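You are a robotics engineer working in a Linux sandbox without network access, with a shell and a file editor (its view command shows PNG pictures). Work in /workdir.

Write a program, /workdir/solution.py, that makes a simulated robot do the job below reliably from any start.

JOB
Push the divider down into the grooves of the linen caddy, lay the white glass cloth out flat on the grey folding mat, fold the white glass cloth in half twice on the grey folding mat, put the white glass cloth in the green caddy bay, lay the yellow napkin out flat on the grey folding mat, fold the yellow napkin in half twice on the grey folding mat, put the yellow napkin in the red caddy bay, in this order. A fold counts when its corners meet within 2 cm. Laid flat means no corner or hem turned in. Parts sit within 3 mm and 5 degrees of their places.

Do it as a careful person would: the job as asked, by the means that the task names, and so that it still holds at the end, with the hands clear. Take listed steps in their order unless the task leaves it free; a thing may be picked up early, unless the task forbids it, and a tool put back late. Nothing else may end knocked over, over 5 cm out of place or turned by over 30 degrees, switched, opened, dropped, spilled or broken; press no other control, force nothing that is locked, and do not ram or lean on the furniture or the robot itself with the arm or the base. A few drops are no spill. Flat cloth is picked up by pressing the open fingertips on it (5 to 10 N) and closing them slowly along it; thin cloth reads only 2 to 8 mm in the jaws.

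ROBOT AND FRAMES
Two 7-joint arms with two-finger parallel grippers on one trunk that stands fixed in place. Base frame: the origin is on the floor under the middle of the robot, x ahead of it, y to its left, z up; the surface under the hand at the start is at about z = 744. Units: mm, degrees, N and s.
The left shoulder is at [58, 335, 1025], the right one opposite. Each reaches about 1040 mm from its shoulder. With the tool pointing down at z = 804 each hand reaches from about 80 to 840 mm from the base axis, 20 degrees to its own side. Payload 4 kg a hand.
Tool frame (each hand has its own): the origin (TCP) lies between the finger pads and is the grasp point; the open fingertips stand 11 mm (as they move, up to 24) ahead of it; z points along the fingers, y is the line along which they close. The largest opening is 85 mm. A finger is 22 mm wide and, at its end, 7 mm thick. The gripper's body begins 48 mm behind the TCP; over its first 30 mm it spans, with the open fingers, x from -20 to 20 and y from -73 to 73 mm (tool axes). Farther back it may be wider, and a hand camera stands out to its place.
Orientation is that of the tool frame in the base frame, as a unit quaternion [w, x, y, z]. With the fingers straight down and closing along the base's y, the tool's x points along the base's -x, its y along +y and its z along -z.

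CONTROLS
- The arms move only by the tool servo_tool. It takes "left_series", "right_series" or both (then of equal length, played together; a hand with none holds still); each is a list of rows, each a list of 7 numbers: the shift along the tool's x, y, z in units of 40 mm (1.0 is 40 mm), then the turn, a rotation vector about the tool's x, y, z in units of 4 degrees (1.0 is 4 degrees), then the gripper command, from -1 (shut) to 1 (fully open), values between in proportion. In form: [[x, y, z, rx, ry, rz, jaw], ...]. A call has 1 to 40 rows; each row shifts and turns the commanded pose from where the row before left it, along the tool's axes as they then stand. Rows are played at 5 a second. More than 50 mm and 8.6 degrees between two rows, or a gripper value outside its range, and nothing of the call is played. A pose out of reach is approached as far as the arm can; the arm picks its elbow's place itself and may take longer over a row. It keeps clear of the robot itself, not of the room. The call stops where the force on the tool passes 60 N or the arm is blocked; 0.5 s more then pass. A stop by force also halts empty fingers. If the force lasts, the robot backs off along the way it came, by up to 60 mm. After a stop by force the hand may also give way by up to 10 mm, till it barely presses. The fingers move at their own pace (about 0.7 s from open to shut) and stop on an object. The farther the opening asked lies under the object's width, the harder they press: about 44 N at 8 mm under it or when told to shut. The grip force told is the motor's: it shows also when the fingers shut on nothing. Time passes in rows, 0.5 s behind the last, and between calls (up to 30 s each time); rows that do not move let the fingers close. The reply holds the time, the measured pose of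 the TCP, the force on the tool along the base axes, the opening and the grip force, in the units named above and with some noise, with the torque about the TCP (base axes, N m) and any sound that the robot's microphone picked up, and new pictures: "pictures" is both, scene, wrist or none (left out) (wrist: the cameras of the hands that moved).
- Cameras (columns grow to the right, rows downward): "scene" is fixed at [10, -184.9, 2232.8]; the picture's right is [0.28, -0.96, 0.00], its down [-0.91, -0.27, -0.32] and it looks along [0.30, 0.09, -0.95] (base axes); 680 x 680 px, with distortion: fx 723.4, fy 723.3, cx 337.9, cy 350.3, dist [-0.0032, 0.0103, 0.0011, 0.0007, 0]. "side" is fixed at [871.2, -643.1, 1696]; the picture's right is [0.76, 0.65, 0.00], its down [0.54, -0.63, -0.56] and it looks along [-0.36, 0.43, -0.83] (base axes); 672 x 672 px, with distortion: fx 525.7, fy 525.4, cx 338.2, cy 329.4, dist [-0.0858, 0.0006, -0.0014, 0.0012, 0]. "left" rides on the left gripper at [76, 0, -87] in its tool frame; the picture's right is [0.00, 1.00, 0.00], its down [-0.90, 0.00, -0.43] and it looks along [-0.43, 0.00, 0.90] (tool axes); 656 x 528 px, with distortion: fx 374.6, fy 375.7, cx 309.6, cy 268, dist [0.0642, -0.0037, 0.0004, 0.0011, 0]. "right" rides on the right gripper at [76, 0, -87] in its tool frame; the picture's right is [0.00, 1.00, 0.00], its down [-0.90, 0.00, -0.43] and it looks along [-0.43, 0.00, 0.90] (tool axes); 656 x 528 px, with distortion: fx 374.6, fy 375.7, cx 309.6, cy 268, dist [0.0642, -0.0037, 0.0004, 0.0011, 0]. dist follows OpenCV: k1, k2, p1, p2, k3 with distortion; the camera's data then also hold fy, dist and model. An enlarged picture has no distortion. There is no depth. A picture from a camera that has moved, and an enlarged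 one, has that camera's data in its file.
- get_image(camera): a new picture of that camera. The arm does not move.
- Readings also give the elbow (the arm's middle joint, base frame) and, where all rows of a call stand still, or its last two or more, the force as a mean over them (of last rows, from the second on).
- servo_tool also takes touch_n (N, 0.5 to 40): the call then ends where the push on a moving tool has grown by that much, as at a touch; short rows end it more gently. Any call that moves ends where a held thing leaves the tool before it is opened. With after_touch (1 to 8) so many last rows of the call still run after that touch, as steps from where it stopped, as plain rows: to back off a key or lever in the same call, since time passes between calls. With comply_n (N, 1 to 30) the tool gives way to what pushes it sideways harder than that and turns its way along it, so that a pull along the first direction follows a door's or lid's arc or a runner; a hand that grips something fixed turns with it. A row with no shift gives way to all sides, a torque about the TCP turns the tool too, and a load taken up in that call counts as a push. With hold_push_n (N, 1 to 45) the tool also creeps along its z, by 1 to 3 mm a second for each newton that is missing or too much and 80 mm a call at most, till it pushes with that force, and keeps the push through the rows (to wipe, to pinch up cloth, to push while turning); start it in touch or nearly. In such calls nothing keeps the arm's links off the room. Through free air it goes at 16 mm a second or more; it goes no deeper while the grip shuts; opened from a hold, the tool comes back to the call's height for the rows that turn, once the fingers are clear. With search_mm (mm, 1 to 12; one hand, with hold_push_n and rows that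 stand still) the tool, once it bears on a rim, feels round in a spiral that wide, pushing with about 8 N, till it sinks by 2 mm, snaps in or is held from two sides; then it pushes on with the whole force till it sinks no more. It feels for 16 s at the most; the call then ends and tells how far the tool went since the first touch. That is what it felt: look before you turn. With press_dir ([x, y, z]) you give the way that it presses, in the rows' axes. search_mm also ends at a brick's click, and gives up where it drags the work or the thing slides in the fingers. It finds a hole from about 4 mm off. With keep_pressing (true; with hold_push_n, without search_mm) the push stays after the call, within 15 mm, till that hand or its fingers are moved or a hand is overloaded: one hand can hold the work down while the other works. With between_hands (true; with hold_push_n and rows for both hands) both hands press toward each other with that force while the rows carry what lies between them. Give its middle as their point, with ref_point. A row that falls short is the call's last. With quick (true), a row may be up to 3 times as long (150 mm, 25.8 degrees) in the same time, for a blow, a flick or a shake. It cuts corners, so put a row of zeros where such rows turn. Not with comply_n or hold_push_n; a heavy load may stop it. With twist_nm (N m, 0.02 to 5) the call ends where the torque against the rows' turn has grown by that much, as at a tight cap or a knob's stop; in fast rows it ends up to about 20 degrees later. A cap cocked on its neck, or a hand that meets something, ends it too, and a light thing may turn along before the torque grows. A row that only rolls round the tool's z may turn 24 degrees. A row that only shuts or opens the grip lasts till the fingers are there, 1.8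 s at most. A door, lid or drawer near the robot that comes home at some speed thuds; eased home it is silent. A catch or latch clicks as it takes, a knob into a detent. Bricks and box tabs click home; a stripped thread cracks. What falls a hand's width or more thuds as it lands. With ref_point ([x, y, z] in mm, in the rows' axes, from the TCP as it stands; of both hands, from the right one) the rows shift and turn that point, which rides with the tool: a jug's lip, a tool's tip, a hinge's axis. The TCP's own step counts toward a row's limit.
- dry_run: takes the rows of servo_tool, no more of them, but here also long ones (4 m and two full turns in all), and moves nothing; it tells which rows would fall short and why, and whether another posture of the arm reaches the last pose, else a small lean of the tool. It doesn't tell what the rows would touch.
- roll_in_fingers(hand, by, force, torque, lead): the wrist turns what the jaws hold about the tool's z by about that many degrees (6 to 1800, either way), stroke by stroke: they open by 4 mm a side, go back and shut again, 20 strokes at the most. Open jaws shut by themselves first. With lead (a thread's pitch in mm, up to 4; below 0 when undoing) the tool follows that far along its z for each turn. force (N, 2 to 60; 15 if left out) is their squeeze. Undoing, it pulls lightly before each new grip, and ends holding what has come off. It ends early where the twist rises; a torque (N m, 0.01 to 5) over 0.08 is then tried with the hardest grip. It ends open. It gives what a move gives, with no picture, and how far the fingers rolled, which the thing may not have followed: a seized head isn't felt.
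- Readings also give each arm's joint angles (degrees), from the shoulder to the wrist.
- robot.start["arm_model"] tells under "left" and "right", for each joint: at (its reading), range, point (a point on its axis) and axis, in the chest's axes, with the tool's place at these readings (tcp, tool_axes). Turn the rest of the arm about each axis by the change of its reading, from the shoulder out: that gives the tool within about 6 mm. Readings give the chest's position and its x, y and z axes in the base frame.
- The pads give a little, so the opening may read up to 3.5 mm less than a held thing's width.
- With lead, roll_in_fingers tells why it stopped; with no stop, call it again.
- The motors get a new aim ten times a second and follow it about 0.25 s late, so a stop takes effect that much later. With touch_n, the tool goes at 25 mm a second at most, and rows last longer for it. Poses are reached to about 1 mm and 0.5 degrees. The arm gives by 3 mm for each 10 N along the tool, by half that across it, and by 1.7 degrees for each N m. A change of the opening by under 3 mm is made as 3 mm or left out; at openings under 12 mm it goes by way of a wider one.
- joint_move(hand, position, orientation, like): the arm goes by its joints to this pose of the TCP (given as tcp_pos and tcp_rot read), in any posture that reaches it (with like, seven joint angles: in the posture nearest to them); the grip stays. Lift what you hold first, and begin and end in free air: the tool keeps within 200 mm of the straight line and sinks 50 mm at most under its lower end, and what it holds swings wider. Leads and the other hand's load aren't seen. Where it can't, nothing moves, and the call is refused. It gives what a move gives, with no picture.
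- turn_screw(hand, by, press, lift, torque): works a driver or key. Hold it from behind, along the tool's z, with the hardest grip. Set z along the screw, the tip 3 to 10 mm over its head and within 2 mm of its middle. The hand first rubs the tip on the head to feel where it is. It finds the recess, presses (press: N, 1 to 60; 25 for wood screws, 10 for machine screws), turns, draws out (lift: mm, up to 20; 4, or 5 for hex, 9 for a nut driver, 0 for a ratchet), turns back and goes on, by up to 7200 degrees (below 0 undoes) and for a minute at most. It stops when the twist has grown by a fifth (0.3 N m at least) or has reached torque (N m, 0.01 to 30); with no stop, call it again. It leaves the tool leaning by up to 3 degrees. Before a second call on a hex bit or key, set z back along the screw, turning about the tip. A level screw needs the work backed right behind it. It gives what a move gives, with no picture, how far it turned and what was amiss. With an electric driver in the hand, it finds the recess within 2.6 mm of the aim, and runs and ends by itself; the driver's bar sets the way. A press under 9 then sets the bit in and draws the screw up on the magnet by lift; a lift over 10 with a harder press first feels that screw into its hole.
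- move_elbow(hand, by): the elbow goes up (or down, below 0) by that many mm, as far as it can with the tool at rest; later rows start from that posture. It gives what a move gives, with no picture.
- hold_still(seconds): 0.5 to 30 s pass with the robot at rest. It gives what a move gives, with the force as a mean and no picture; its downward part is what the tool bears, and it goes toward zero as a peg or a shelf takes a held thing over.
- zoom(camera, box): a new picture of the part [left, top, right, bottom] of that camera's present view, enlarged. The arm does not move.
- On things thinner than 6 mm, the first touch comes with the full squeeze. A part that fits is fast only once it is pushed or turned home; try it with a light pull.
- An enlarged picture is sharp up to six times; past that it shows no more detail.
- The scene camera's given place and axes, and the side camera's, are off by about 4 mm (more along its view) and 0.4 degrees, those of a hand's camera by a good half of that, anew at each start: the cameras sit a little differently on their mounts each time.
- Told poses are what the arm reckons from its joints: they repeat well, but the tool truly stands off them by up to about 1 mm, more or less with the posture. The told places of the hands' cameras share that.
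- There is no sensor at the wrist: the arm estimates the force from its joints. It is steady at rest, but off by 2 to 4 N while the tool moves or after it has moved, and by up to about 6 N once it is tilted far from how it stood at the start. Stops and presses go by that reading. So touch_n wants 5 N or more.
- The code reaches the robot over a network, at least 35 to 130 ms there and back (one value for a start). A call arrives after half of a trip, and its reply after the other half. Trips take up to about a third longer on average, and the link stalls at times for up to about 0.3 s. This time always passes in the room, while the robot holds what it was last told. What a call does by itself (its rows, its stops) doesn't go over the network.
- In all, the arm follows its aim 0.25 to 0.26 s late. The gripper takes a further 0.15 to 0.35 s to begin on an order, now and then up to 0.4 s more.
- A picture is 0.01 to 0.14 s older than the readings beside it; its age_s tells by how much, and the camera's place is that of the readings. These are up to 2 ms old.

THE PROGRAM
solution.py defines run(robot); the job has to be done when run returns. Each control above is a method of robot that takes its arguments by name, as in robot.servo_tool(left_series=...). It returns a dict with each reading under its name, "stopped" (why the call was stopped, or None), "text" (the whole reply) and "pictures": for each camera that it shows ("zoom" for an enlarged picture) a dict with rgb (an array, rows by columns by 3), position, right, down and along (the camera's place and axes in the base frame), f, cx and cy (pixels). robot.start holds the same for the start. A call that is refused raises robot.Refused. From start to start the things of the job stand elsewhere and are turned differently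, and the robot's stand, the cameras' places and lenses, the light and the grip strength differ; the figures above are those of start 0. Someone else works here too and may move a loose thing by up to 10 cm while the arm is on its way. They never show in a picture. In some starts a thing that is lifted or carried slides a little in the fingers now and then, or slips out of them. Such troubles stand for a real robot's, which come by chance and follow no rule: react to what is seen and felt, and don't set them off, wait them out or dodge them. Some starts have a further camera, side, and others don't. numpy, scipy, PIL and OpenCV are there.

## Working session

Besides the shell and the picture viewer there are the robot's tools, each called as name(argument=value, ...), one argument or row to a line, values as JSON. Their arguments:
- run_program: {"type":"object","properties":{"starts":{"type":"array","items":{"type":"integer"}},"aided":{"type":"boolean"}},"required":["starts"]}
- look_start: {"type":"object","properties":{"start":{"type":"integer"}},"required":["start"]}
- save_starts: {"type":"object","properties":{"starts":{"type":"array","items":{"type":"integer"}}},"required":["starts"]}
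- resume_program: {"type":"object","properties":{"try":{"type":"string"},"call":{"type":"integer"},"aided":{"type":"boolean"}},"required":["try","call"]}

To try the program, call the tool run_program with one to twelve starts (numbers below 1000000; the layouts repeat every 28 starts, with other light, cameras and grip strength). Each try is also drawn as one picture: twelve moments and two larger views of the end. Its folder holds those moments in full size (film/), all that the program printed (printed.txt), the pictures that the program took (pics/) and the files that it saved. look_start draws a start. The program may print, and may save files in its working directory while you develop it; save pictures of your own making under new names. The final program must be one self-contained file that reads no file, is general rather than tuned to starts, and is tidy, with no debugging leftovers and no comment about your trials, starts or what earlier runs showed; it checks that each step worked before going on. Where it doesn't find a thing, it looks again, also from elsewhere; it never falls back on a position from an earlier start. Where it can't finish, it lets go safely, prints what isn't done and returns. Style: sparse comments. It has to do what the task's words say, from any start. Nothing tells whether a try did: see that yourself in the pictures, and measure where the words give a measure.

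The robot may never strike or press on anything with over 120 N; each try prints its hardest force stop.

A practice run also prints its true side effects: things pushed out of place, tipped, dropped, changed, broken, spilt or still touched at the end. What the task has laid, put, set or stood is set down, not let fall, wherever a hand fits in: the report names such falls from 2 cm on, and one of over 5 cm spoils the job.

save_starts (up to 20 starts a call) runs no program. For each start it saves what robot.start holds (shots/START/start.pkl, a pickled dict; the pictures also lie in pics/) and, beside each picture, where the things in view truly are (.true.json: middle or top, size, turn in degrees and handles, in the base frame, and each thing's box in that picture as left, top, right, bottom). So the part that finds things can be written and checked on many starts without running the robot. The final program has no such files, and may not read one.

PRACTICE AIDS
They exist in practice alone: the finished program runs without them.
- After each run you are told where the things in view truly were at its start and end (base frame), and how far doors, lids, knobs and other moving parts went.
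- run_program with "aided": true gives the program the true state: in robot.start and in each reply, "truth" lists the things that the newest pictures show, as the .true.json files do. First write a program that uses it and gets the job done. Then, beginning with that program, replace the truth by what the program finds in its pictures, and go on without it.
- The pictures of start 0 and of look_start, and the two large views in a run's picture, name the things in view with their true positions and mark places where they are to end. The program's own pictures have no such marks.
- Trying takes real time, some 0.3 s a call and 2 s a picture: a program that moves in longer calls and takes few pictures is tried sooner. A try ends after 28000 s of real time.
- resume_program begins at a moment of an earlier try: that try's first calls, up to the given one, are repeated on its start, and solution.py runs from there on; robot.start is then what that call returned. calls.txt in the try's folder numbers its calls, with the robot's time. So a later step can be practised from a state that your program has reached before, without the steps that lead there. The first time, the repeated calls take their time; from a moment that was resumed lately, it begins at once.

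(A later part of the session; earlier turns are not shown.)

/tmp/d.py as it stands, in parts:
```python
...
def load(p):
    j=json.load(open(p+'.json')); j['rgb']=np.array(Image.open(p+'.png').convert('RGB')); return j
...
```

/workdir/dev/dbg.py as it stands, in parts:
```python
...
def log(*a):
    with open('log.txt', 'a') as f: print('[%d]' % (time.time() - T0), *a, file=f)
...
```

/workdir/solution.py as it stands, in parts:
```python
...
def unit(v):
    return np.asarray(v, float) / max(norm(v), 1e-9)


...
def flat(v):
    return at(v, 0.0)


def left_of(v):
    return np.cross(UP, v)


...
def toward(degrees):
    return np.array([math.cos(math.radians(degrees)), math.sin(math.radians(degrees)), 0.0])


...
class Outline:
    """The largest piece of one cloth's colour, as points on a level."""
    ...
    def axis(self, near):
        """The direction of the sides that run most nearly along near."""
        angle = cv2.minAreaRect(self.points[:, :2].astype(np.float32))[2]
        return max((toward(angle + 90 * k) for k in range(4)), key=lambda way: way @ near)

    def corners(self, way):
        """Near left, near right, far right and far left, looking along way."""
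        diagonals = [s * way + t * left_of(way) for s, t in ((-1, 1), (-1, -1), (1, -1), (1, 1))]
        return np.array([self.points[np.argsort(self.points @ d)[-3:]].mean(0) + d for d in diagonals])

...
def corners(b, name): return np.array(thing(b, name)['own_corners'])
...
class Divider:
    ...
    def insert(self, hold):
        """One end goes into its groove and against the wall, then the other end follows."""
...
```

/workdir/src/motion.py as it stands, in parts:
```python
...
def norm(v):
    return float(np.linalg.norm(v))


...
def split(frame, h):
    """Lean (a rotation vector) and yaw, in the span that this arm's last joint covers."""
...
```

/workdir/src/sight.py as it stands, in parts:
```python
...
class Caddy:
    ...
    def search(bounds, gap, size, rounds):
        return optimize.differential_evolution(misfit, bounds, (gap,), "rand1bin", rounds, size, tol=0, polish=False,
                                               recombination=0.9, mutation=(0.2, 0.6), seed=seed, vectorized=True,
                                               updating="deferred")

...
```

```bash
cd /workdir && cat > dev/cut.py <<'EOF'
import sys,glob,re
col=sys.argv[1]
for run in sys.argv[2:]:
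    for d in sorted(glob.glob(f'/workdir/runs/{run}_start*'),key=lambda d:int(d.split('start')[-1])):
        try: L=[re.sub(r'^\[\d+\] ','',l.rstrip()) for l in open(d+'/log.txt')]
        except: continue
        seq=[];lays=0
        for i,l in enumerate(L):
            if l.startswith('flat?'): lays+=1
            if l.startswith(col+' see gapL'):
                seq.append(re.sub(',','',re.search(r'gapL (.*?len \d+ \d+)',l).group(1)).replace('gapR ',''))
            elif l.startswith(col+' see') and seq:
                res=re.sub(r',','',l.split(' at ')[0][len(col)+5:]).replace('SPREAD','>') if 'SPREAD' in l else 'GROSS'
                print(run,d.split('start')[-1].rjust(3),'lays',lays,' => '.join(seq),'|',res); seq=[];lays=0
EOF
python3 dev/cut.py white 058 059; python3 dev/cut.py yellow 059
```

```text
058   0 lays 1 [4 4] [6 10] len 354 360 => [12 -3] [2 3] len 354 360 | GROSS
058   2 lays 1 [4 6] [5 14] len 352 360 => [7 1] [3 10] len 352 361 | a [-1 -4 2 3] b [9 1 0 -10] > 19
058   5 lays 1 [-3 8] [8 13] len 354 360 => [7 0] [6 7] len 353 360 | a [-2 -1 1 2] b [6 3 1 -9] > 16
058   7 lays 1 [-2 11] [4 14] len 357 361 => [6 3] [3 9] len 355 361 | a [7 -13 2 4] b [-3 -10 0 12] > 28
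058   8 lays 1 [4 6] [1 12] len 354 360 => [8 3] [0 7] len 356 360 | a [4 -5 -1 2] b [-5 2 2 1] > 12
058   9 lays 1 [-5 9] [5 16] len 354 360 => [-1 5] [3 14] len 352 361 | a [5 -12 1 6] b [3 5 -5 -3] > 20
058  10 lays 1 [3 6] [5 13] len 352 360 => [8 -1] [3 7] len 352 360 | a [4 -10 1 5] b [0 3 1 -4] > 17
058  11 lays 1 [4 4] [5 11] len 352 360 => [10 -3] [0 7] len 351 361 | a [3 -7 2 3] b [5 3 2 -9] > 15
058  13 lays 1 [-4 8] [6 13] len 355 360 => [8 1] [4 7] len 354 360 | a [1 -3 1 2] b [6 3 2 -11] > 17
058  15 lays 1 [-4 6] [7 14] len 353 360 => [3 0] [4 9] len 351 360 | a [1 -4 0 4] b [7 0 0 -6] > 13
058  22 lays 1 [5 7] [7 12] len 356 360 => [14 -1] [5 4] len 355 360 | GROSS
058  24 lays 1 [1 6] [6 13] len 353 360 => [11 -1] [3 7] len 351 360 | a [2 -4 1 2] b [5 2 1 -9] > 14
059   0 lays 5 [-4 10] [4 17] len 348 355 => [-3 9] [6 14] len 350 355 | a [15 -32 4 12] b [-17 -14 8 22] > 57
059   2 lays 3 [-5 10] [11 11] len 353 354 => [5 2] [9 7] len 349 354 | a [5 -5 -2 3] b [9 1 -2 -8] > 17
059   2 lays 2 [19 5] [18 -76] len 339 258 => [20 6] [40 -95] len 354 254 => [13 29] [255 6] len 335 314 => [-42 53] [251 36] len 340 325 => [-42 53] [251 36] len 340 325 | GROSS
059   5 lays 1 [-4 10] [6 13] len 358 360 => [5 1] [3 9] len 353 361 | a [0 -5 0 5] b [10 -1 -1 -7] > 18
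059   7 lays 1 [-5 7] [5 15] len 353 361 => [4 0] [3 10] len 351 361 | a [-3 -9 6 7] b [0 -3 2 1] > 17
059   7 lays 2 [1 18] [-9 -17] len 144 109 => [14 6] [-7 -20] len 134 108 => [-5 67] [-8 -22] len 233 143 => [8 62] [-8 -23] len 295 210 | GROSS
059   8 lays 1 [4 11] [4 12] len 358 359 => [8 5] [1 11] len 356 361 | a [19 -33 7 8] b [-10 3 4 4] > 54
059   8 lays 0 [-4 30] [2 -115] len 354 209 => [-5 29] [4 -119] len 356 208 | GROSS
059   8 lays 3 [-5 13] [7 13] len 355 356 => [1 7] [5 11] len 354 358 | a [18 -36 8 10] b [-15 -1 10 5] > 56
059   9 lays 2 [2 8] [10 11] len 352 355 => [2 8] [10 11] len 352 355 => [9 1] [6 4] len 352 355 | a [6 -13 4 3] b [-6 8 3 -6] > 24
059   9 lays 2 [-6 28] [8 -63] len 256 166 => [-8 28] [4 -62] len 252 162 => [52 -6] [9 -16] len 203 193 => [-22 -29] [42 3] len 277 309 | GROSS
059   9 lays 3 [2 12] [19 -2] len 355 341 => [2 12] [19 -2] len 355 341 | GROSS
059   9 lays 2 [-4 17] [1 16] len 355 354 => [1 12] [-1 11] len 355 354 | a [1 -5 4 1] b [-11 0 12 -1] > 25
059  10 lays 1 [-1 3] [5 13] len 352 361 => [4 -4] [2 9] len 348 361 | a [-1 -10 4 7] b [10 -10 -2 2] > 22
059  11 lays 1 [3 3] [5 10] len 352 359 => [11 -4] [2 5] len 350 359 | a [4 -6 -1 3] b [-2 -4 -5 10] > 16
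059  11 lays 1 [-3 17] [6 17] len 357 358 => [5 8] [4 13] len 353 358 | a [18 -56 20 18] b [2 -8 10 -5] > 78
059  11 lays 0 [0 11] [-14 -56] len 306 239 => [1 11] [-15 -60] len 312 240 => [1 11] [-7 -65] len 309 234 | GROSS
059  11 lays 2 [40 5] [5 -26] len 303 272 => [40 5] [5 -26] len 303 272 | GROSS
059  11 lays 4 [5 12] [7 15] len 350 353 => [11 5] [4 11] len 349 356 | a [8 -6 -2 0] b [3 6 5 -14] > 21
059  13 lays 1 [4 9] [6 11] len 358 359 => [12 2] [4 6] len 356 360 | a [5 -7 -1 2] b [5 1 -2 -4] > 13
059  15 lays 1 [-5 7] [5 12] len 354 359 => [5 -1] [2 8] len 351 359 | a [0 -4 -1 5] b [11 -2 -6 -2] > 17
059  15 lays 2 [5 13] [5 7] len 357 352 => [22 -3] [3 0] len 351 353 | a [6 -5 -2 1] b [3 3 -1 -5] > 12
059  22 lays 2 [4 9] [10 15] len 352 358 => [9 3] [6 10] len 352 359 | a [1 -4 0 4] b [11 -2 -7 -3] > 18
059  24 lays 1 [-5 5] [7 13] len 353 361 => [4 -2] [3 8] len 351 362 | a [1 -5 1 3] b [3 3 2 -9] > 15
059   0 lays 6 [11 1] [2 6] len 296 301 => [11 -5] [-2 7] len 290 301 | a [5 -3 -2 0] b [-4 6 4 -6] > 12
059   0 lays 5 [18 2] [4 2] len 299 299 => [21 -5] [0 2] len 292 299 | a [7 -24 7 11] b [6 17 -11 -12] > 45
059   2 lays 10 [3 8] [3 4] len 301 297 => [8 0] [1 4] len 293 297 | a [7 -2 -5 0] b [2 -2 -4 4] > 13
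059   5 lays 8 [8 -5] [-36 4] len 293 302 => [8 -10] [-37 -3] len 296 302 | a [2 -2 -1 1] b [-3 2 0 1] > 7
059   7 lays 8 [1 8] [4 10] len 300 301 => [5 2] [0 9] len 294 301 | a [3 1 -2 -2] b [-11 -16 5 21] > 37
059   7 lays 2 [0 6] [4 9] len 294 297 => [3 0] [0 9] len 287 297 | a [1 -2 -1 2] b [12 -16 -7 10] > 28
059   8 lays 5 [5 0] [4 5] len 296 301 => [9 -8] [0 1] len 292 301 | GROSS
059   8 lays 1 [12 4] [5 0] len 297 294 => [17 -5] [0 0] len 288 294 | a [7 -7 -2 2] b [2 -2 5 -5] > 14
059   9 lays 10 [6 -1] [4 6] len 295 301 => [7 -6] [0 6] len 289 301 | a [4 -7 2 1] b [-4 3 6 -4] > 13
059  13 lays 2 [9 2] [4 6] len 298 302 => [10 -5] [0 6] len 291 302 | a [3 -1 0 -2] b [-11 11 8 -8] > 22
059  13 lays 2 [11 4] [1 5] len 297 298 => [13 -3] [-1 4] len 291 298 | a [-6 2 2 2] b [5 4 5 -13] > 19
059  15 lays 4 [7 3] [7 6] len 298 301 => [10 -4] [2 4] len 293 301 | a [7 -6 -5 3] b [3 -7 -9 13] > 23
059  15 lays 4 [12 8] [3 6] len 298 296 => [12 2] [-1 6] len 292 296 | a [4 -3 -5 4] b [8 -1 -5 -3] > 17
059  22 lays 9 [10 -5] [-23 0] len 296 302 => [9 -8] [-13 -1] len 295 302 | a [3 -2 -3 2] b [8 -5 -5 3] > 15
059  22 lays 0 [-43 55] [4 -4] len 104 49 | GROSS
059  24 lays 2 [6 1] [4 4] len 299 302 => [9 -5] [0 3] len 294 302 | a [7 -7 -2 2] b [6 -5 -11 10] > 21
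059  24 lays 2 [9 4] [5 6] len 297 300 => [12 -4] [0 6] len 289 300 | a [4 -3 -1 0] b [8 -6 -8 5] > 17
059  24 lays 2 [11 4] [-2 4] len 298 297 => [17 -4] [-5 0] len 293 297 | a [4 -1 -4 1] b [10 -4 -6 0] > 19
```

```bash
cd /workdir && cat dev/ls.py | head -30; python3 dev/ls.py 059 | cut -c1-420
```

```text
import sys,glob,pickle; sys.path.insert(0,'/workdir')
from solution import *
run=sys.argv[1]
for d in sorted(glob.glob(f'/workdir/runs/{run}_start*'),key=lambda d:int(d.split('start')[-1])):
    N=[pickle.load(open(f,'rb')) for f in sorted(glob.glob(d+'/note*.pkl'))]
    k=-1;s=''
    for i,n in enumerate(N):
        if 'view' in n:
            k+=1
            s+=(' |P' if i and N[i-1]['tag']=='draped' else ' ')+f"{k}{n['colour'][0]}{n['t']['lies_open']*100:.0f}"
    print(d.split('start')[-1],s)
0  0w100 1w100 2w90 3w99 4w99 5w96 6w98 7w98 8w53 9w53 |P10w27 11w27 12y100 13y100 14y100 15y100 16y53 17y53 |P18y27 19y37 20y42 21y96 22y99 23y99 24y97 25y97 26y97 27y99 28y53 29y52 |P30y27 31y27 32y27 33y41 34y44
2  0w100 1w100 2w95 3w100 4w99 5w99 6w53 7w53 |P8w27 9w27 10w47 11w50 12w58 13w60 14w60 15w90 16w98 17w97 18w95 19y100 20y100 21y100 22y99 23y100 24y53 25y53 |P26y27 27y27 28y27
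5  0w100 1w100 2w97 3w100 4w54 5w53 |P6w27 7w43 8w49 9w99 10w99 11w98 12w98 13w91 14w87 15w87 16y100 17y100 18y100 19y100 20y52 21y52 |P22y27 23y38 24y43 25y96 26y88 27y88 28y87 29y88 30y88 31y89
7  0w100 1w100 2w100 3w100 4w54 5w53 |P6w26 7w32 8w32 9w35 10w39 11w47 12w51 13w91 14w97 15y100 16y100 17y100 18y100 19y99 20y53 21y53 |P22y28 23y35 24y36 25y98 26y99 27y52 28y53 |P29y27 30y28
8  0w100 1w89 2w88 3w100 4w53 5w53 |P6w27 7w47 8w45 9w95 10w97 11w99 12w53 13w53 |P14w26 15w27 16y100 17y100 18y100 19y100 20y100 21y52 22y53 |P23y37 24y37 25y49 26y60 27y100 28y52 29y52 |P30y25 31y25
9  0w100 1w100 2w88 3w100 4w100 5w52 6w52 7w52 |P8w27 9w40 10w40 11w31 12w38 13w57 14w86 15w86 16w94 17w48 18w48 19w98 20w98 21w53 22w53 |P23w25 24w26 25y100 26y100 27y100 28y100 29y99 30y53 31y53 |P32y25 33y26 34y27
10  0w100 1w100 2w93 3w99 4w54 5w53 |P6w26 7w41 8w42 9w48 10w48 11w48 12w42 13w48 14w47 15w48 16y100 17y100 18y100 19y99 20y98 21y98 22y95 23y98 24y98 25y98 26y96 27y96
11  0w100 1w100 2w100 3w53 4w53 |P5w28 6w40 7w43 8w99 9w53 10w52 |P11w26 12w26 13w25 14w45 15w45 16w45 17w45 18w33 19w33 20w80 21w92 22w93 23w97 24w52 25w52 |P26w26 27w26 28y100 29y100 30y100
13  0w100 1w100 2w98 3w100 4w54 5w53 |P6w27 7w27 8y100 9y100 10y100 11y100 12y53 13y53 |P14y28 15y38 16y43 17y98 18y100 19y100 20y53 21y52 |P22y27 23y38 24y45 25y90 26y93 27y93 28y96 29y97 30y97 31y98 32y97 33y97
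15  0w100 1w100 2w94 3w85 4w100 5w54 6w53 |P7w27 8w47 9w47 10w97 11w99 12w53 13w52 |P14w26 15w27 16y100 17y100 18y100 19y100 20y53 21y53 |P22y28 23y38 24y42 25y94 26y97 27y97 28y97 29y99 30y99 31y52 32y53 |P33y27 34y27
22  0w100 1w100 2w93 3w87 4w98 5w100 6w53 7w53 |P8w28 9w44 10w49 11w60 12w64 13w64 14w88 15w96 16w95 17w93 18y100 19y100 20y99 21y52 22y53 |P23y27 24y32 25y32 26y33 27y37 28y50 29y46 30y46 31y46 32y51 33y51
24  0w100 1w97 2w94 3w100 4w53 5w53 |P6w26 7w27 8y100 9y100 10y100 11y99 12y53 13y53 |P14y28 15y41 16y43 17y98 18y99 19y99 20y52 21y52 |P22y27 23y42 24y43 25y97 26y99 27y99 28y52 29y53 |P30y27 31y27
```

```bash
cd /workdir && cat dev/np.py dev/pv.py dev/pk.py
```

```text
# np.py COLS SIZE half run:start:i,j ... rectified note views -> pics/m.png
import sys,glob,pickle; sys.path.insert(0,'/workdir')
from solution import *
from PIL import Image, ImageDraw
cols,size,half=int(sys.argv[1]),int(sys.argv[2]),float(sys.argv[3]); tiles=[]
for a in sys.argv[4:]:
    run,s,ix=a.split(':')
    N=[pickle.load(open(f,'rb')) for f in sorted(glob.glob(f'/workdir/runs/{run}_start{s}/note*.pkl'))]
    N=[n for n in N if 'view' in n]
    for i in ([int(i) for i in ix.split(',')] if ix else range(len(N))):
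        if not -len(N)<=i<len(N): continue
        n=N[i]; v=View(n['view']['picture'],n['view']['mount'],n['view']['grey']); c=np.array(n['t']['centre'],float); z=float(n['points'][0,2]) if len(n['points']) else 745
        st=2*half/size; G=grid(c,(half,half),z,st)[::-1,::-1]
        px=v.pixels(G).astype(np.float32); im=cv2.remap(np.asarray(n['view']['picture']['rgb']),px[...,0],px[...,1],cv2.INTER_CUBIC).astype(float)
        im=np.clip(im*235/np.percentile(im,99.5),0,255).astype(np.uint8)
        I_=Image.fromarray(im[:size,:size]); d=ImageDraw.Draw(I_)
        for k,p in enumerate(n['C']):
            x,y=(c[1]+half-p[1])/st,(c[0]+half-p[0])/st; d.ellipse([x-2,y-2,x+2,y+2],fill=['red','lime','cyan','magenta'][k])
        d.text((3,3),f'{s}:{i}',fill='red'); tiles.append(I_)
M=Image.new('RGB',(cols*size,-(-len(tiles)//cols)*size))
for k,t in enumerate(tiles): M.paste(t,(k%cols*size,k//cols*size))
M.save('/workdir/pics/m.png')
import sys,pickle; sys.path.insert(0,'/workdir')
from solution import *
from PIL import Image, ImageDraw
P=[n for n in pickle.load(open('/workdir/dev/packets.pkl','rb')) if n['fresh'] and n['colour']==sys.argv[1] and n['run']>=sys.argv[2] and n['sp']<float(sys.argv[3])]
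def G(n): w=n['way']; return (n['C']-n['C'].mean(0))@np.array([-w,-left_of(w)]).T
def fan(n): g=G(n)[:,1]; return (g[0]+g[3]-g[1]-g[2])/2
P.sort(key=fan); tiles=[]; st=.8
for n in P:
    v=View(n['view']['picture'],n['view']['mount'],n['view']['grey']); u=left_of(n['way']); c=n['points'].mean(0)
    g=grid(c,(100,110),750,st,u)[::-1,::-1]; px=v.pixels(g).astype(np.float32)
    im=cv2.remap(np.asarray(n['view']['picture']['rgb']),px[...,0],px[...,1],cv2.INTER_CUBIC).astype(float)[...,:2].mean(-1)
    hi=np.percentile(im,99); I_=Image.fromarray(np.clip((im-hi*.45)/(hi*.55)*255,0,255).astype(np.uint8)).convert('RGB'); d=ImageDraw.Draw(I_)
    for k,p in enumerate(n['C']):
        x,y=(110+(p-c)@n['way'])/st,(100-(p-c)@u)/st; d.ellipse([x-2,y-2,x+2,y+2],fill=['red','lime','cyan','magenta'][k])
    d.text((3,3),f"{n['run']} fan {fan(n):.0f} sp {n['sp']:.0f}",fill='yellow'); tiles.append(I_)
w,h=tiles[0].size; cols=7; M=Image.new('RGB',(cols*w,-(-len(tiles)//cols)*h))
for k,t in enumerate(tiles): M.paste(t,(k%cols*w,k//cols*h))
M.save('/workdir/pics/m.png'); print(len(P),M.size)
# collects packet views on the mat -> dev/packets.pkl
import sys,glob,pickle; sys.path.insert(0,'/workdir')
from solution import *
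out=[]
for d in sorted(glob.glob('/workdir/runs/0[4-9][0-9]_start*')):
    N=[]
    for f in sorted(glob.glob(d+'/note*.pkl')):
        try: N.append(pickle.load(open(f,'rb')))
        except Exception: pass
    for i,n in enumerate(N):
        if 'view' not in n or n['way'] is None: continue
        C=n['C']; sp=max(norm(p-q) for p in C for q in C)
        if sp>90 or max(abs(C.mean(0)-n['mat'])[:2]-(200,215))>0: continue
        n=dict(n,run=d.split('/')[-1].replace('_start',':'),i=i,sp=sp,fresh=N[i-1]['tag']=='draped'); n.pop('t'); out.append(n)
pickle.dump(out,open('/workdir/dev/packets.pkl','wb')); print(len(out),sum(n['fresh'] for n in out))
```

```bash
cd /workdir && python3 dev/np.py 6 290 270 059:2:10,11,12,15,16,18 059:5:7,8,9,10,12,13 059:10:7,8,9,10,20,25 059:22:9,10,11,14,15,17 059:13:15,16,23,24,25,30 059:7:7,8,9,23,24,25
```

```text
(no output)
```

View /workdir/pics/m.png

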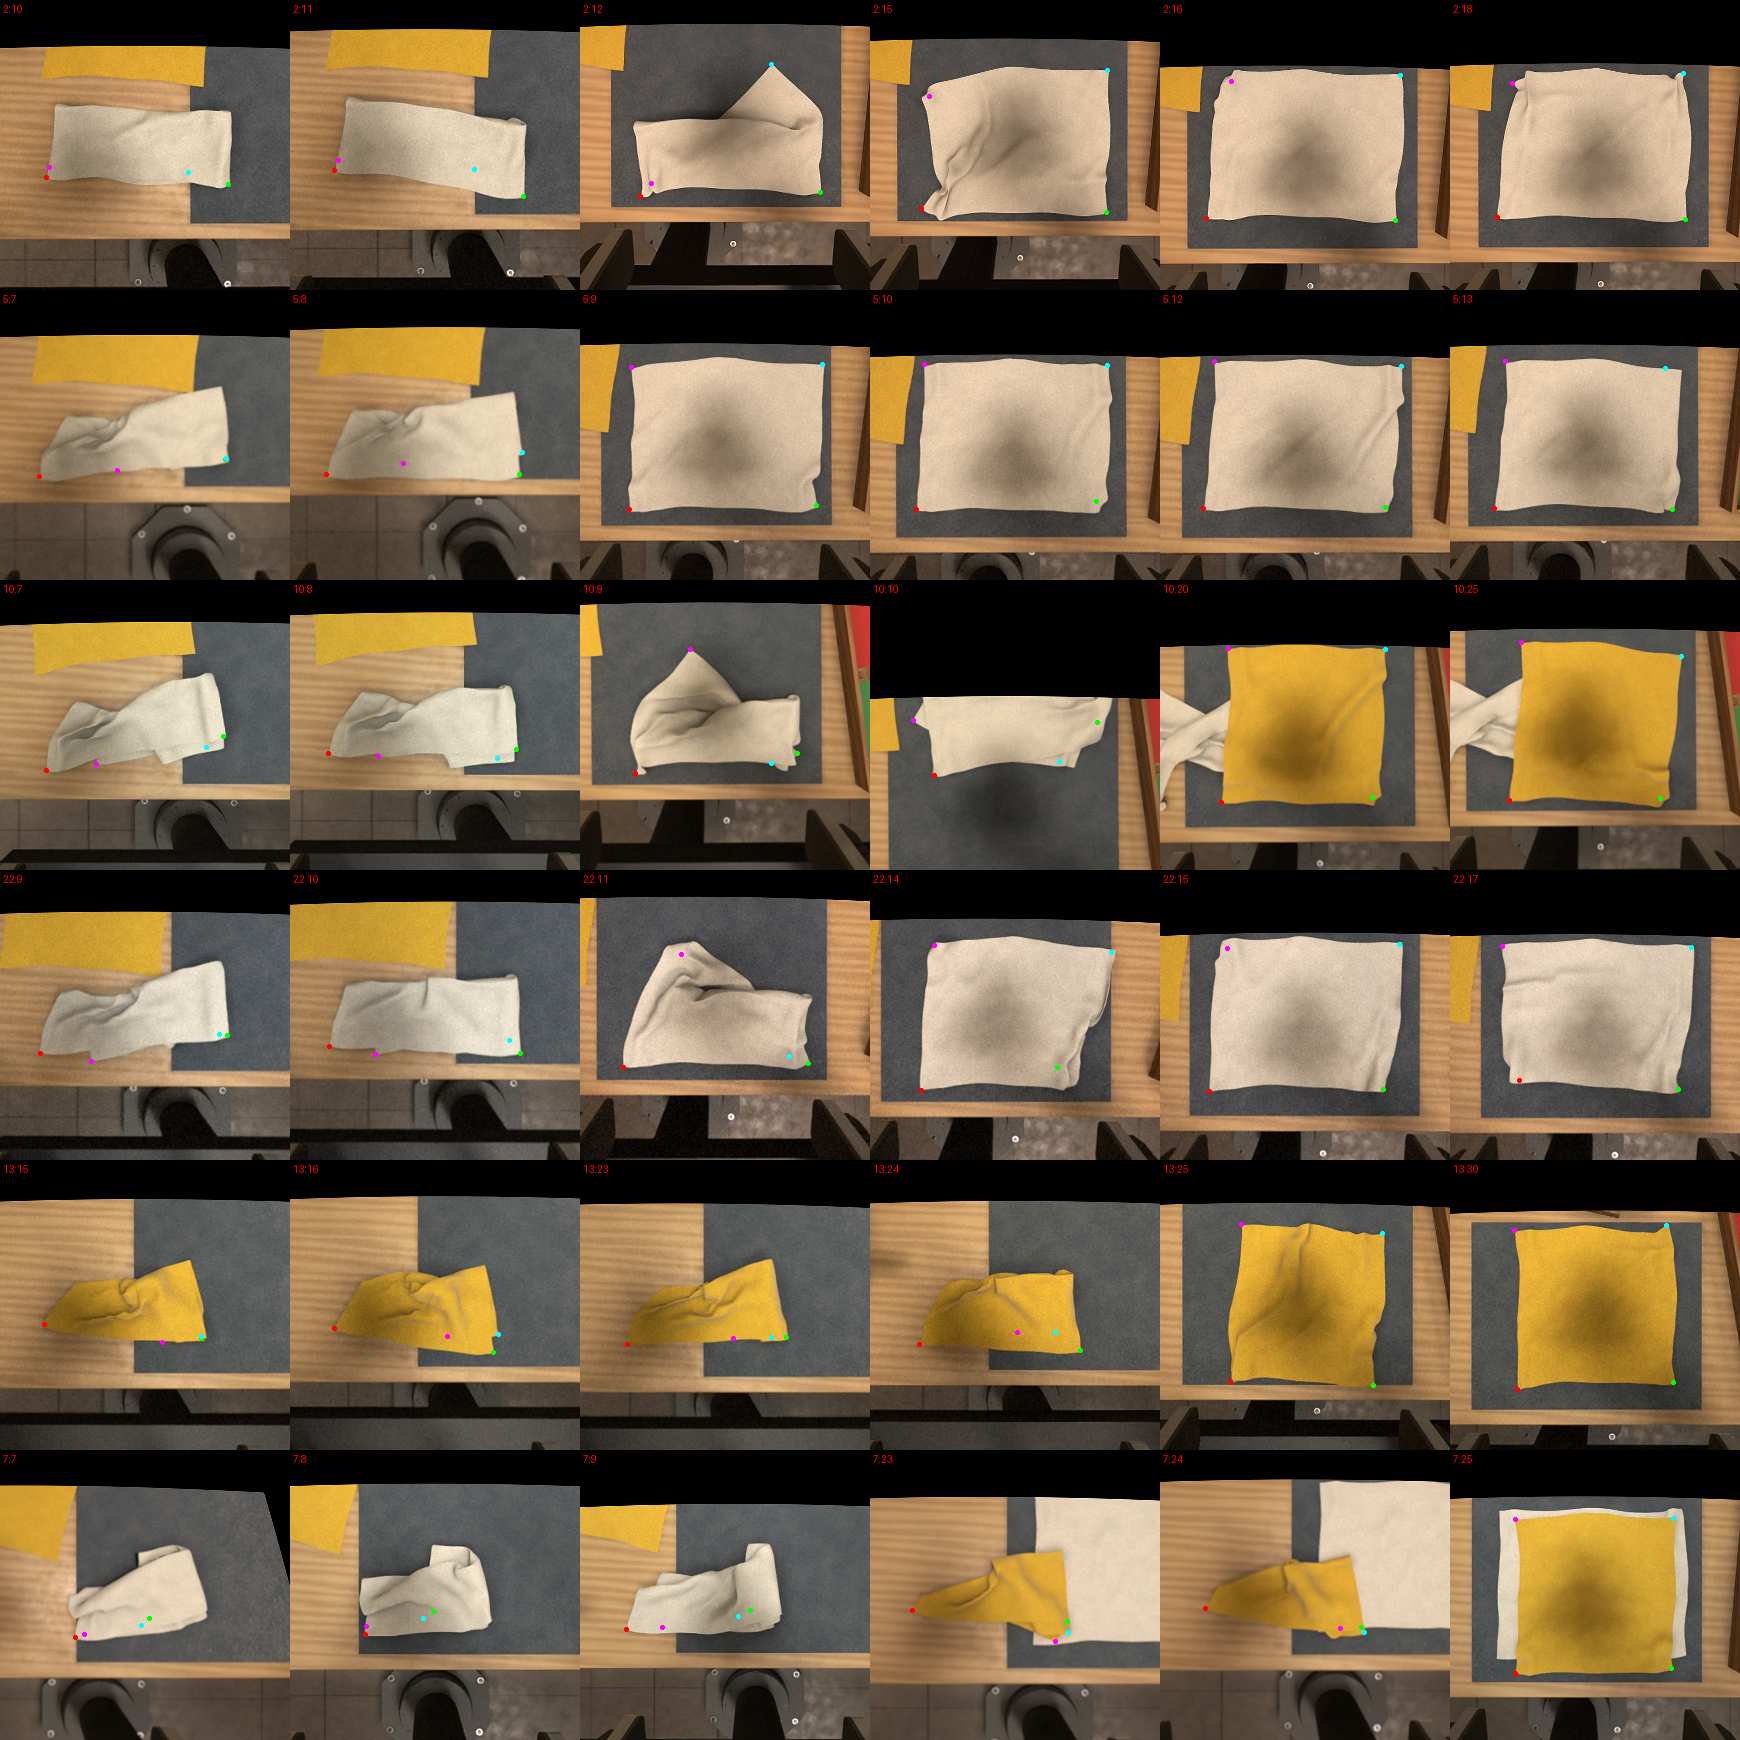

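```bash
cd /workdir && cat > dev/fl.py <<'EOF'
import sys,glob,re,ast
for run in sys.argv[1:]:
    for d in sorted(glob.glob(f'/workdir/runs/{run}_start*'),key=lambda d:int(d.split('start')[-1])):
        try: L=[re.sub(r'^\[\d+\] ','',l.rstrip()) for l in open(d+'/log.txt')]
        except: continue
        seen=set()
        for i,l in enumerate(L):
            if l.startswith('flat?'):
                m=re.match(r'(\w+) see (\[\[.*?\]\]) (\S+) (\S+) err \((\[\[.*?\]\])',L[i-1])
                if not m: continue
                col=m.group(1); first=col not in seen; seen.add(col)
                if float(m.group(4))<0.93: continue
                s,a,ang=re.match(r'flat\? (\[.*?\]) (\S+) (\[.*?\])',l).groups(); s=ast.literal_eval(s); ang=ast.literal_eval(ang)
                B,D=(360,280) if col=='white' else (299,302)
                E=ast.literal_eval(m.group(5)); import numpy as np; E=np.array(E,float); E-=np.median(E,0); e=np.linalg.norm(E,axis=1)
                print(col[0],'F' if first else ' ',run,d.split('start')[-1].rjust(3),'open',m.group(4),'top',m.group(3)[:3],'err %2.0f'%e.max(),'| b',min(s[0],s[2])-B,'d',min(s[1],s[3])-D,'area',a,'ang',max(ang))
EOF
python3 dev/fl.py 058 059 | sort -k1,1 -k2,2r | grep " F " ; python3 dev/fl.py 059 | grep -v " F " | sort -k1,1 -k9,9n | awk 'NR%2==0'
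```

```text
w F 058   0 open 1.0 top 754 err  3 | b -19 d -7 area 0.981 ang 103
w F 058   2 open 1.0 top 754 err  2 | b -13 d -6 area 0.982 ang 104
w F 058   5 open 1.0 top 758 err  3 | b -18 d -10 area 0.981 ang 108
w F 058   7 open 1.0 top 753 err  2 | b -12 d -5 area 0.988 ang 106
w F 058   8 open 1.0 top 756 err  3 | b -12 d -9 area 0.985 ang 106
w F 058   9 open 1.0 top 755 err  2 | b -9 d -8 area 0.979 ang 104
w F 058  10 open 1.0 top 752 err  3 | b -17 d -6 area 0.993 ang 107
w F 058  11 open 1.0 top 752 err  2 | b -17 d -6 area 0.984 ang 108
w F 058  13 open 0.99 top 759 err  2 | b -16 d -4 area 0.974 ang 100
w F 058  15 open 0.99 top 753 err  2 | b -18 d -8 area 0.981 ang 104
w F 058  22 open 0.99 top 757 err  3 | b -7 d -7 area 0.991 ang 106
w F 058  24 open 1.0 top 755 err  3 | b -14 d -7 area 0.979 ang 105
w F 059   0 open 0.99 top 759 err 11 | b -25 d -5 area 0.98 ang 106
w F 059   2 open 1.0 top 756 err  3 | b -21 d -4 area 0.978 ang 111
w F 059   5 open 1.0 top 758 err  2 | b -4 d -15 area 0.988 ang 107
w F 059   7 open 1.0 top 755 err  2 | b -17 d -7 area 0.983 ang 106
w F 059   8 open 1.0 top 754 err  2 | b -4 d -9 area 0.99 ang 106
w F 059   9 open 1.0 top 754 err  3 | b -21 d -5 area 0.984 ang 106
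w F 059  10 open 0.99 top 752 err  3 | b -17 d -8 area 0.993 ang 108
w F 059  11 open 1.0 top 754 err  2 | b -13 d -2 area 0.994 ang 106
w F 059  13 open 1.0 top 753 err  2 | b -11 d -4 area 0.989 ang 103
w F 059  15 open 1.0 top 752 err  3 | b -12 d -5 area 0.99 ang 110
w F 059  22 open 0.98 top 763 err  3 | b -9 d -21 area 0.967 ang 110
w F 059  24 open 1.0 top 752 err  4 | b -13 d -6 area 0.983 ang 106
y F 058   0 open 1.0 top 753 err  2 | b -18 d -7 area 0.952 ang 95
y F 058   2 open 0.99 top 763 err  3 | b -11 d -9 area 0.943 ang 97
y F 058   5 open 0.94 top 774 err  3 | b -17 d -23 area 0.885 ang 99
y F 058   7 open 1.0 top 752 err  2 | b -9 d -10 area 0.952 ang 100
y F 058   8 open 0.95 top 772 err  2 | b -10 d -23 area 0.898 ang 98
y F 058   9 open 1.0 top 755 err  2 | b -6 d -12 area 0.956 ang 101
y F 058  10 open 1.0 top 753 err  4 | b -15 d -6 area 0.952 ang 97
y F 058  11 open 1.0 top 750 err  3 | b -8 d -5 area 0.964 ang 96
y F 058  13 open 1.0 top 749 err  2 | b -3 d -4 area 0.969 ang 98
y F 058  15 open 1.0 top 752 err  3 | b -18 d -7 area 0.949 ang 97
y F 058  22 open 1.0 top 752 err  4 | b -15 d -7 area 0.95 ang 104
y F 058  24 open 1.0 top 754 err  3 | b -11 d -9 area 0.957 ang 97
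y F 059   0 open 1.0 top 754 err  2 | b -16 d -6 area 0.951 ang 97
y F 059   2 open 1.0 top 765 err  6 | b -6 d -2 area 0.965 ang 97
y F 059   5 open 1.0 top 755 err  3 | b -18 d -9 area 0.944 ang 97
y F 059   7 open 0.99 top 762 err  4 | b -18 d -4 area 0.948 ang 96
y F 059   8 open 1.0 top 751 err  3 | b -15 d -8 area 0.954 ang 99
y F 059   9 open 0.99 top 754 err  2 | b -15 d -12 area 0.943 ang 98
y F 059  10 open 0.99 top 768 err 14 | b -20 d -11 area 0.946 ang 122
y F 059  13 open 1.0 top 753 err  3 | b -19 d -8 area 0.946 ang 97
y F 059  15 open 1.0 top 753 err  2 | b -11 d -7 area 0.957 ang 95
y F 059  22 open 0.99 top 759 err  3 | b -14 d -8 area 0.949 ang 95
y F 059  24 open 0.99 top 754 err  2 | b -15 d -9 area 0.945 ang 95
w   059   2 open 0.99 top 757 err  2 | b -14 d -11 area 0.969 ang 113
w   059   8 open 0.97 top 764 err  2 | b -15 d -21 area 0.955 ang 110
w   059  15 open 0.99 top 759 err  2 | b -16 d -5 area 0.961 ang 110
w   059   0 open 0.98 top 766 err  3 | b -24 d -19 area 0.956 ang 108
w   059   9 open 1.0 top 755 err  3 | b -13 d -8 area 0.979 ang 107
w   059  15 open 0.97 top 762 err  3 | b -9 d -22 area 0.947 ang 110
w   059   9 open 0.94 top 770 err  4 | b -16 d -18 area 0.934 ang 110
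w   059   9 open 0.98 top 762 err  4 | b -9 d -15 area 0.969 ang 106
w   059  22 open 1.0 top 757 err  4 | b -10 d -11 area 0.982 ang 105
w   059   5 open 0.99 top 759 err  5 | b -10 d -11 area 0.976 ang 112
w   059   5 open 0.98 top 762 err  6 | b -16 d -10 area 0.961 ang 118
w   059  22 open 0.96 top 767 err 17 | b -33 d 3 area 0.961 ang 130
w   059   5 open 0.98 top 754 err 18 | b -17 d -10 area 0.976 ang 130
w   059   8 open 0.95 top 766 err 19 | b -33 d -19 area 0.929 ang 108
w   059  11 open 0.93 top 768 err 23 | b -31 d -10 area 0.926 ang 102
y   059  13 open 0.93 top 763 err  2 | b -13 d -28 area 0.89 ang 104
y   059   0 open 0.97 top 755 err  3 | b -19 d -15 area 0.925 ang 102
y   059   0 open 0.99 top 752 err  3 | b -5 d -11 area 0.945 ang 99
y   059   5 open 0.96 top 759 err  3 | b -21 d -17 area 0.919 ang 103
y   059  13 open 0.97 top 757 err  3 | b -15 d -11 area 0.918 ang 99
y   059  13 open 0.98 top 753 err  3 | b -12 d -12 area 0.929 ang 99
y   059  13 open 1.0 top 754 err  3 | b -7 d -14 area 0.933 ang 99
y   059  15 open 0.97 top 758 err  3 | b -17 d -21 area 0.923 ang 103
y   059  24 open 0.99 top 753 err  3 | b -20 d -12 area 0.934 ang 101
y   059  10 open 0.98 top 766 err  4 | b -19 d -15 area 0.94 ang 142
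y   059  24 open 0.99 top 753 err  4 | b -11 d -13 area 0.932 ang 101
y   059  10 open 0.96 top 765 err 11 | b -25 d -11 area 0.918 ang 124
y   059  15 open 0.94 top 764 err 12 | b -52 d -26 area 0.888 ang 108
y   059  10 open 0.95 top 768 err 17 | b -50 d -14 area 0.903 ang 126
```

```bash
cd /workdir && cat > dev/hl.py <<'EOF'
import sys,glob,pickle; sys.path.insert(0,'/workdir')
from solution import *
R=[]
for d in sorted(glob.glob('/workdir/runs/05[89]_start*')):
    N=[pickle.load(open(f,'rb')) for f in sorted(glob.glob(d+'/note*.pkl'))]
    for i,n in enumerate(N[:-1]):
        if 'view' in n and N[i+1]['tag']=='spots':
            C=n['C']; v=unit(flat(C[1]+C[2]-C[0]-C[3])); gl,gr=(C[3]-C[0])@v,(C[2]-C[1])@v
            if abs(gr)>25 or abs(gl)>25: continue
            P=n['points']; o=Outline.__new__(Outline); o.points=P; line=o.axis(toward(14)); s,t=(P@np.c_[line,left_of(line)]).T
            B=360 if n['colour']=='white' else 299
            c=o.corners(line)
            nxt=[m for m in N[i+1:] if m['tag']=='draped']; D=nxt[0]['C'] if nxt else C
            R.append((n['colour'][0],round(gl+gr),round(gl),round(gr),round(np.ptp(t[s<s.min()+40])-B,1),round(np.ptp(t[s>s.max()-30])-B,1),round(np.ptp(t[abs(s-s.mean())<15])-B,1),round(max(norm(p-q) for p in D for q in D))))
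for r in sorted(R): print(*r)
EOF
python3 dev/hl.py
```

```text
w -3 -3 0 -2.9 7.0 -2.4 13
w -1 -3 3 0.9 6.7 0.0 137
w 0 -4 5 2.0 9.9 0.6 16
w 4 -3 7 2.7 10.3 1.6 16
w 4 -1 4 3.1 8.6 1.5 224
w 5 -4 9 3.5 9.7 3.4 21
w 5 1 4 -0.6 -2.9 -4.1 25
w 6 -2 8 4.0 11.0 2.4 14
w 6 -1 7 2.9 7.5 2.8 15
w 6 -1 7 4.1 9.9 3.5 18
w 6 0 7 3.8 7.7 2.4 16
w 7 -1 8 3.8 7.5 1.6 17
w 8 1 7 4.8 8.2 1.5 17
w 8 2 6 4.9 9.9 2.3 13
w 9 0 9 4.3 8.1 2.9 13
w 9 2 7 3.8 10.7 3.9 17
w 10 0 10 4.4 8.0 2.3 17
w 10 1 9 5.3 8.2 2.8 18
w 10 3 7 5.4 8.1 3.3 13
w 11 1 10 5.6 9.0 3.1 18
w 12 3 9 6.5 8.2 3.5 28
w 13 3 10 7.5 7.8 4.7 18
w 16 5 11 4.4 5.1 1.6 21
w 16 5 11 8.7 7.7 4.2 54
w 18 7 11 8.0 7.8 5.0 52
w 19 5 14 9.5 8.3 5.3 20
w 21 8 13 9.2 5.5 3.3 78
w 22 9 14 7.8 5.1 5.3 57
w 23 12 11 10.0 3.5 3.5 25
y -13 -10 -3 1.5 -0.7 -5.3 7
y -8 -8 -1 2.0 2.7 -3.4 14
y -8 -7 -1 2.4 3.8 -2.5 33
y -8 -4 -4 -1.1 3.2 -6.3 222
y -7 -8 1 -1.4 3.5 -4.8 219
y -6 -5 -1 2.2 4.1 -2.7 150
y -5 -6 1 -0.0 4.2 -3.6 43
y -5 -5 0 -4.0 3.7 -4.7 12
y -5 -5 0 0.4 4.9 -2.2 157
y -4 -4 0 -4.2 2.8 -4.9 19
y -4 -3 -1 -3.6 3.8 -4.3 130
y -4 1 -5 -1.7 6.0 -4.2 221
y -3 -5 2 -2.5 3.8 -2.7 44
y -2 -5 3 1.0 3.2 -3.1 21
y -2 -3 0 -0.9 2.0 -2.6 149
y -1 -4 4 -0.2 4.9 -4.2 23
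y 1 -6 6 -0.3 2.7 -2.8 12
y 1 -5 6 -0.3 0.9 -3.7 22
y 1 -3 4 -1.6 -0.5 -4.3 19
y 1 4 -3 -25.3 -7.2 -22.9 75
y 2 -5 7 -0.4 2.6 -3.0 12
y 3 -4 6 -2.6 2.3 -2.2 16
y 3 2 1 0.1 5.3 -3.5 155
y 4 0 4 -2.1 5.2 -2.3 13
y 8 2 6 -1.0 1.9 -0.3 17
y 9 0 9 -1.9 0.5 -3.3 27
y 11 2 9 2.4 4.2 -1.5 37
y 30 13 17 10.7 3.9 5.7 241
y 32 12 20 11.8 8.2 5.3 234
```

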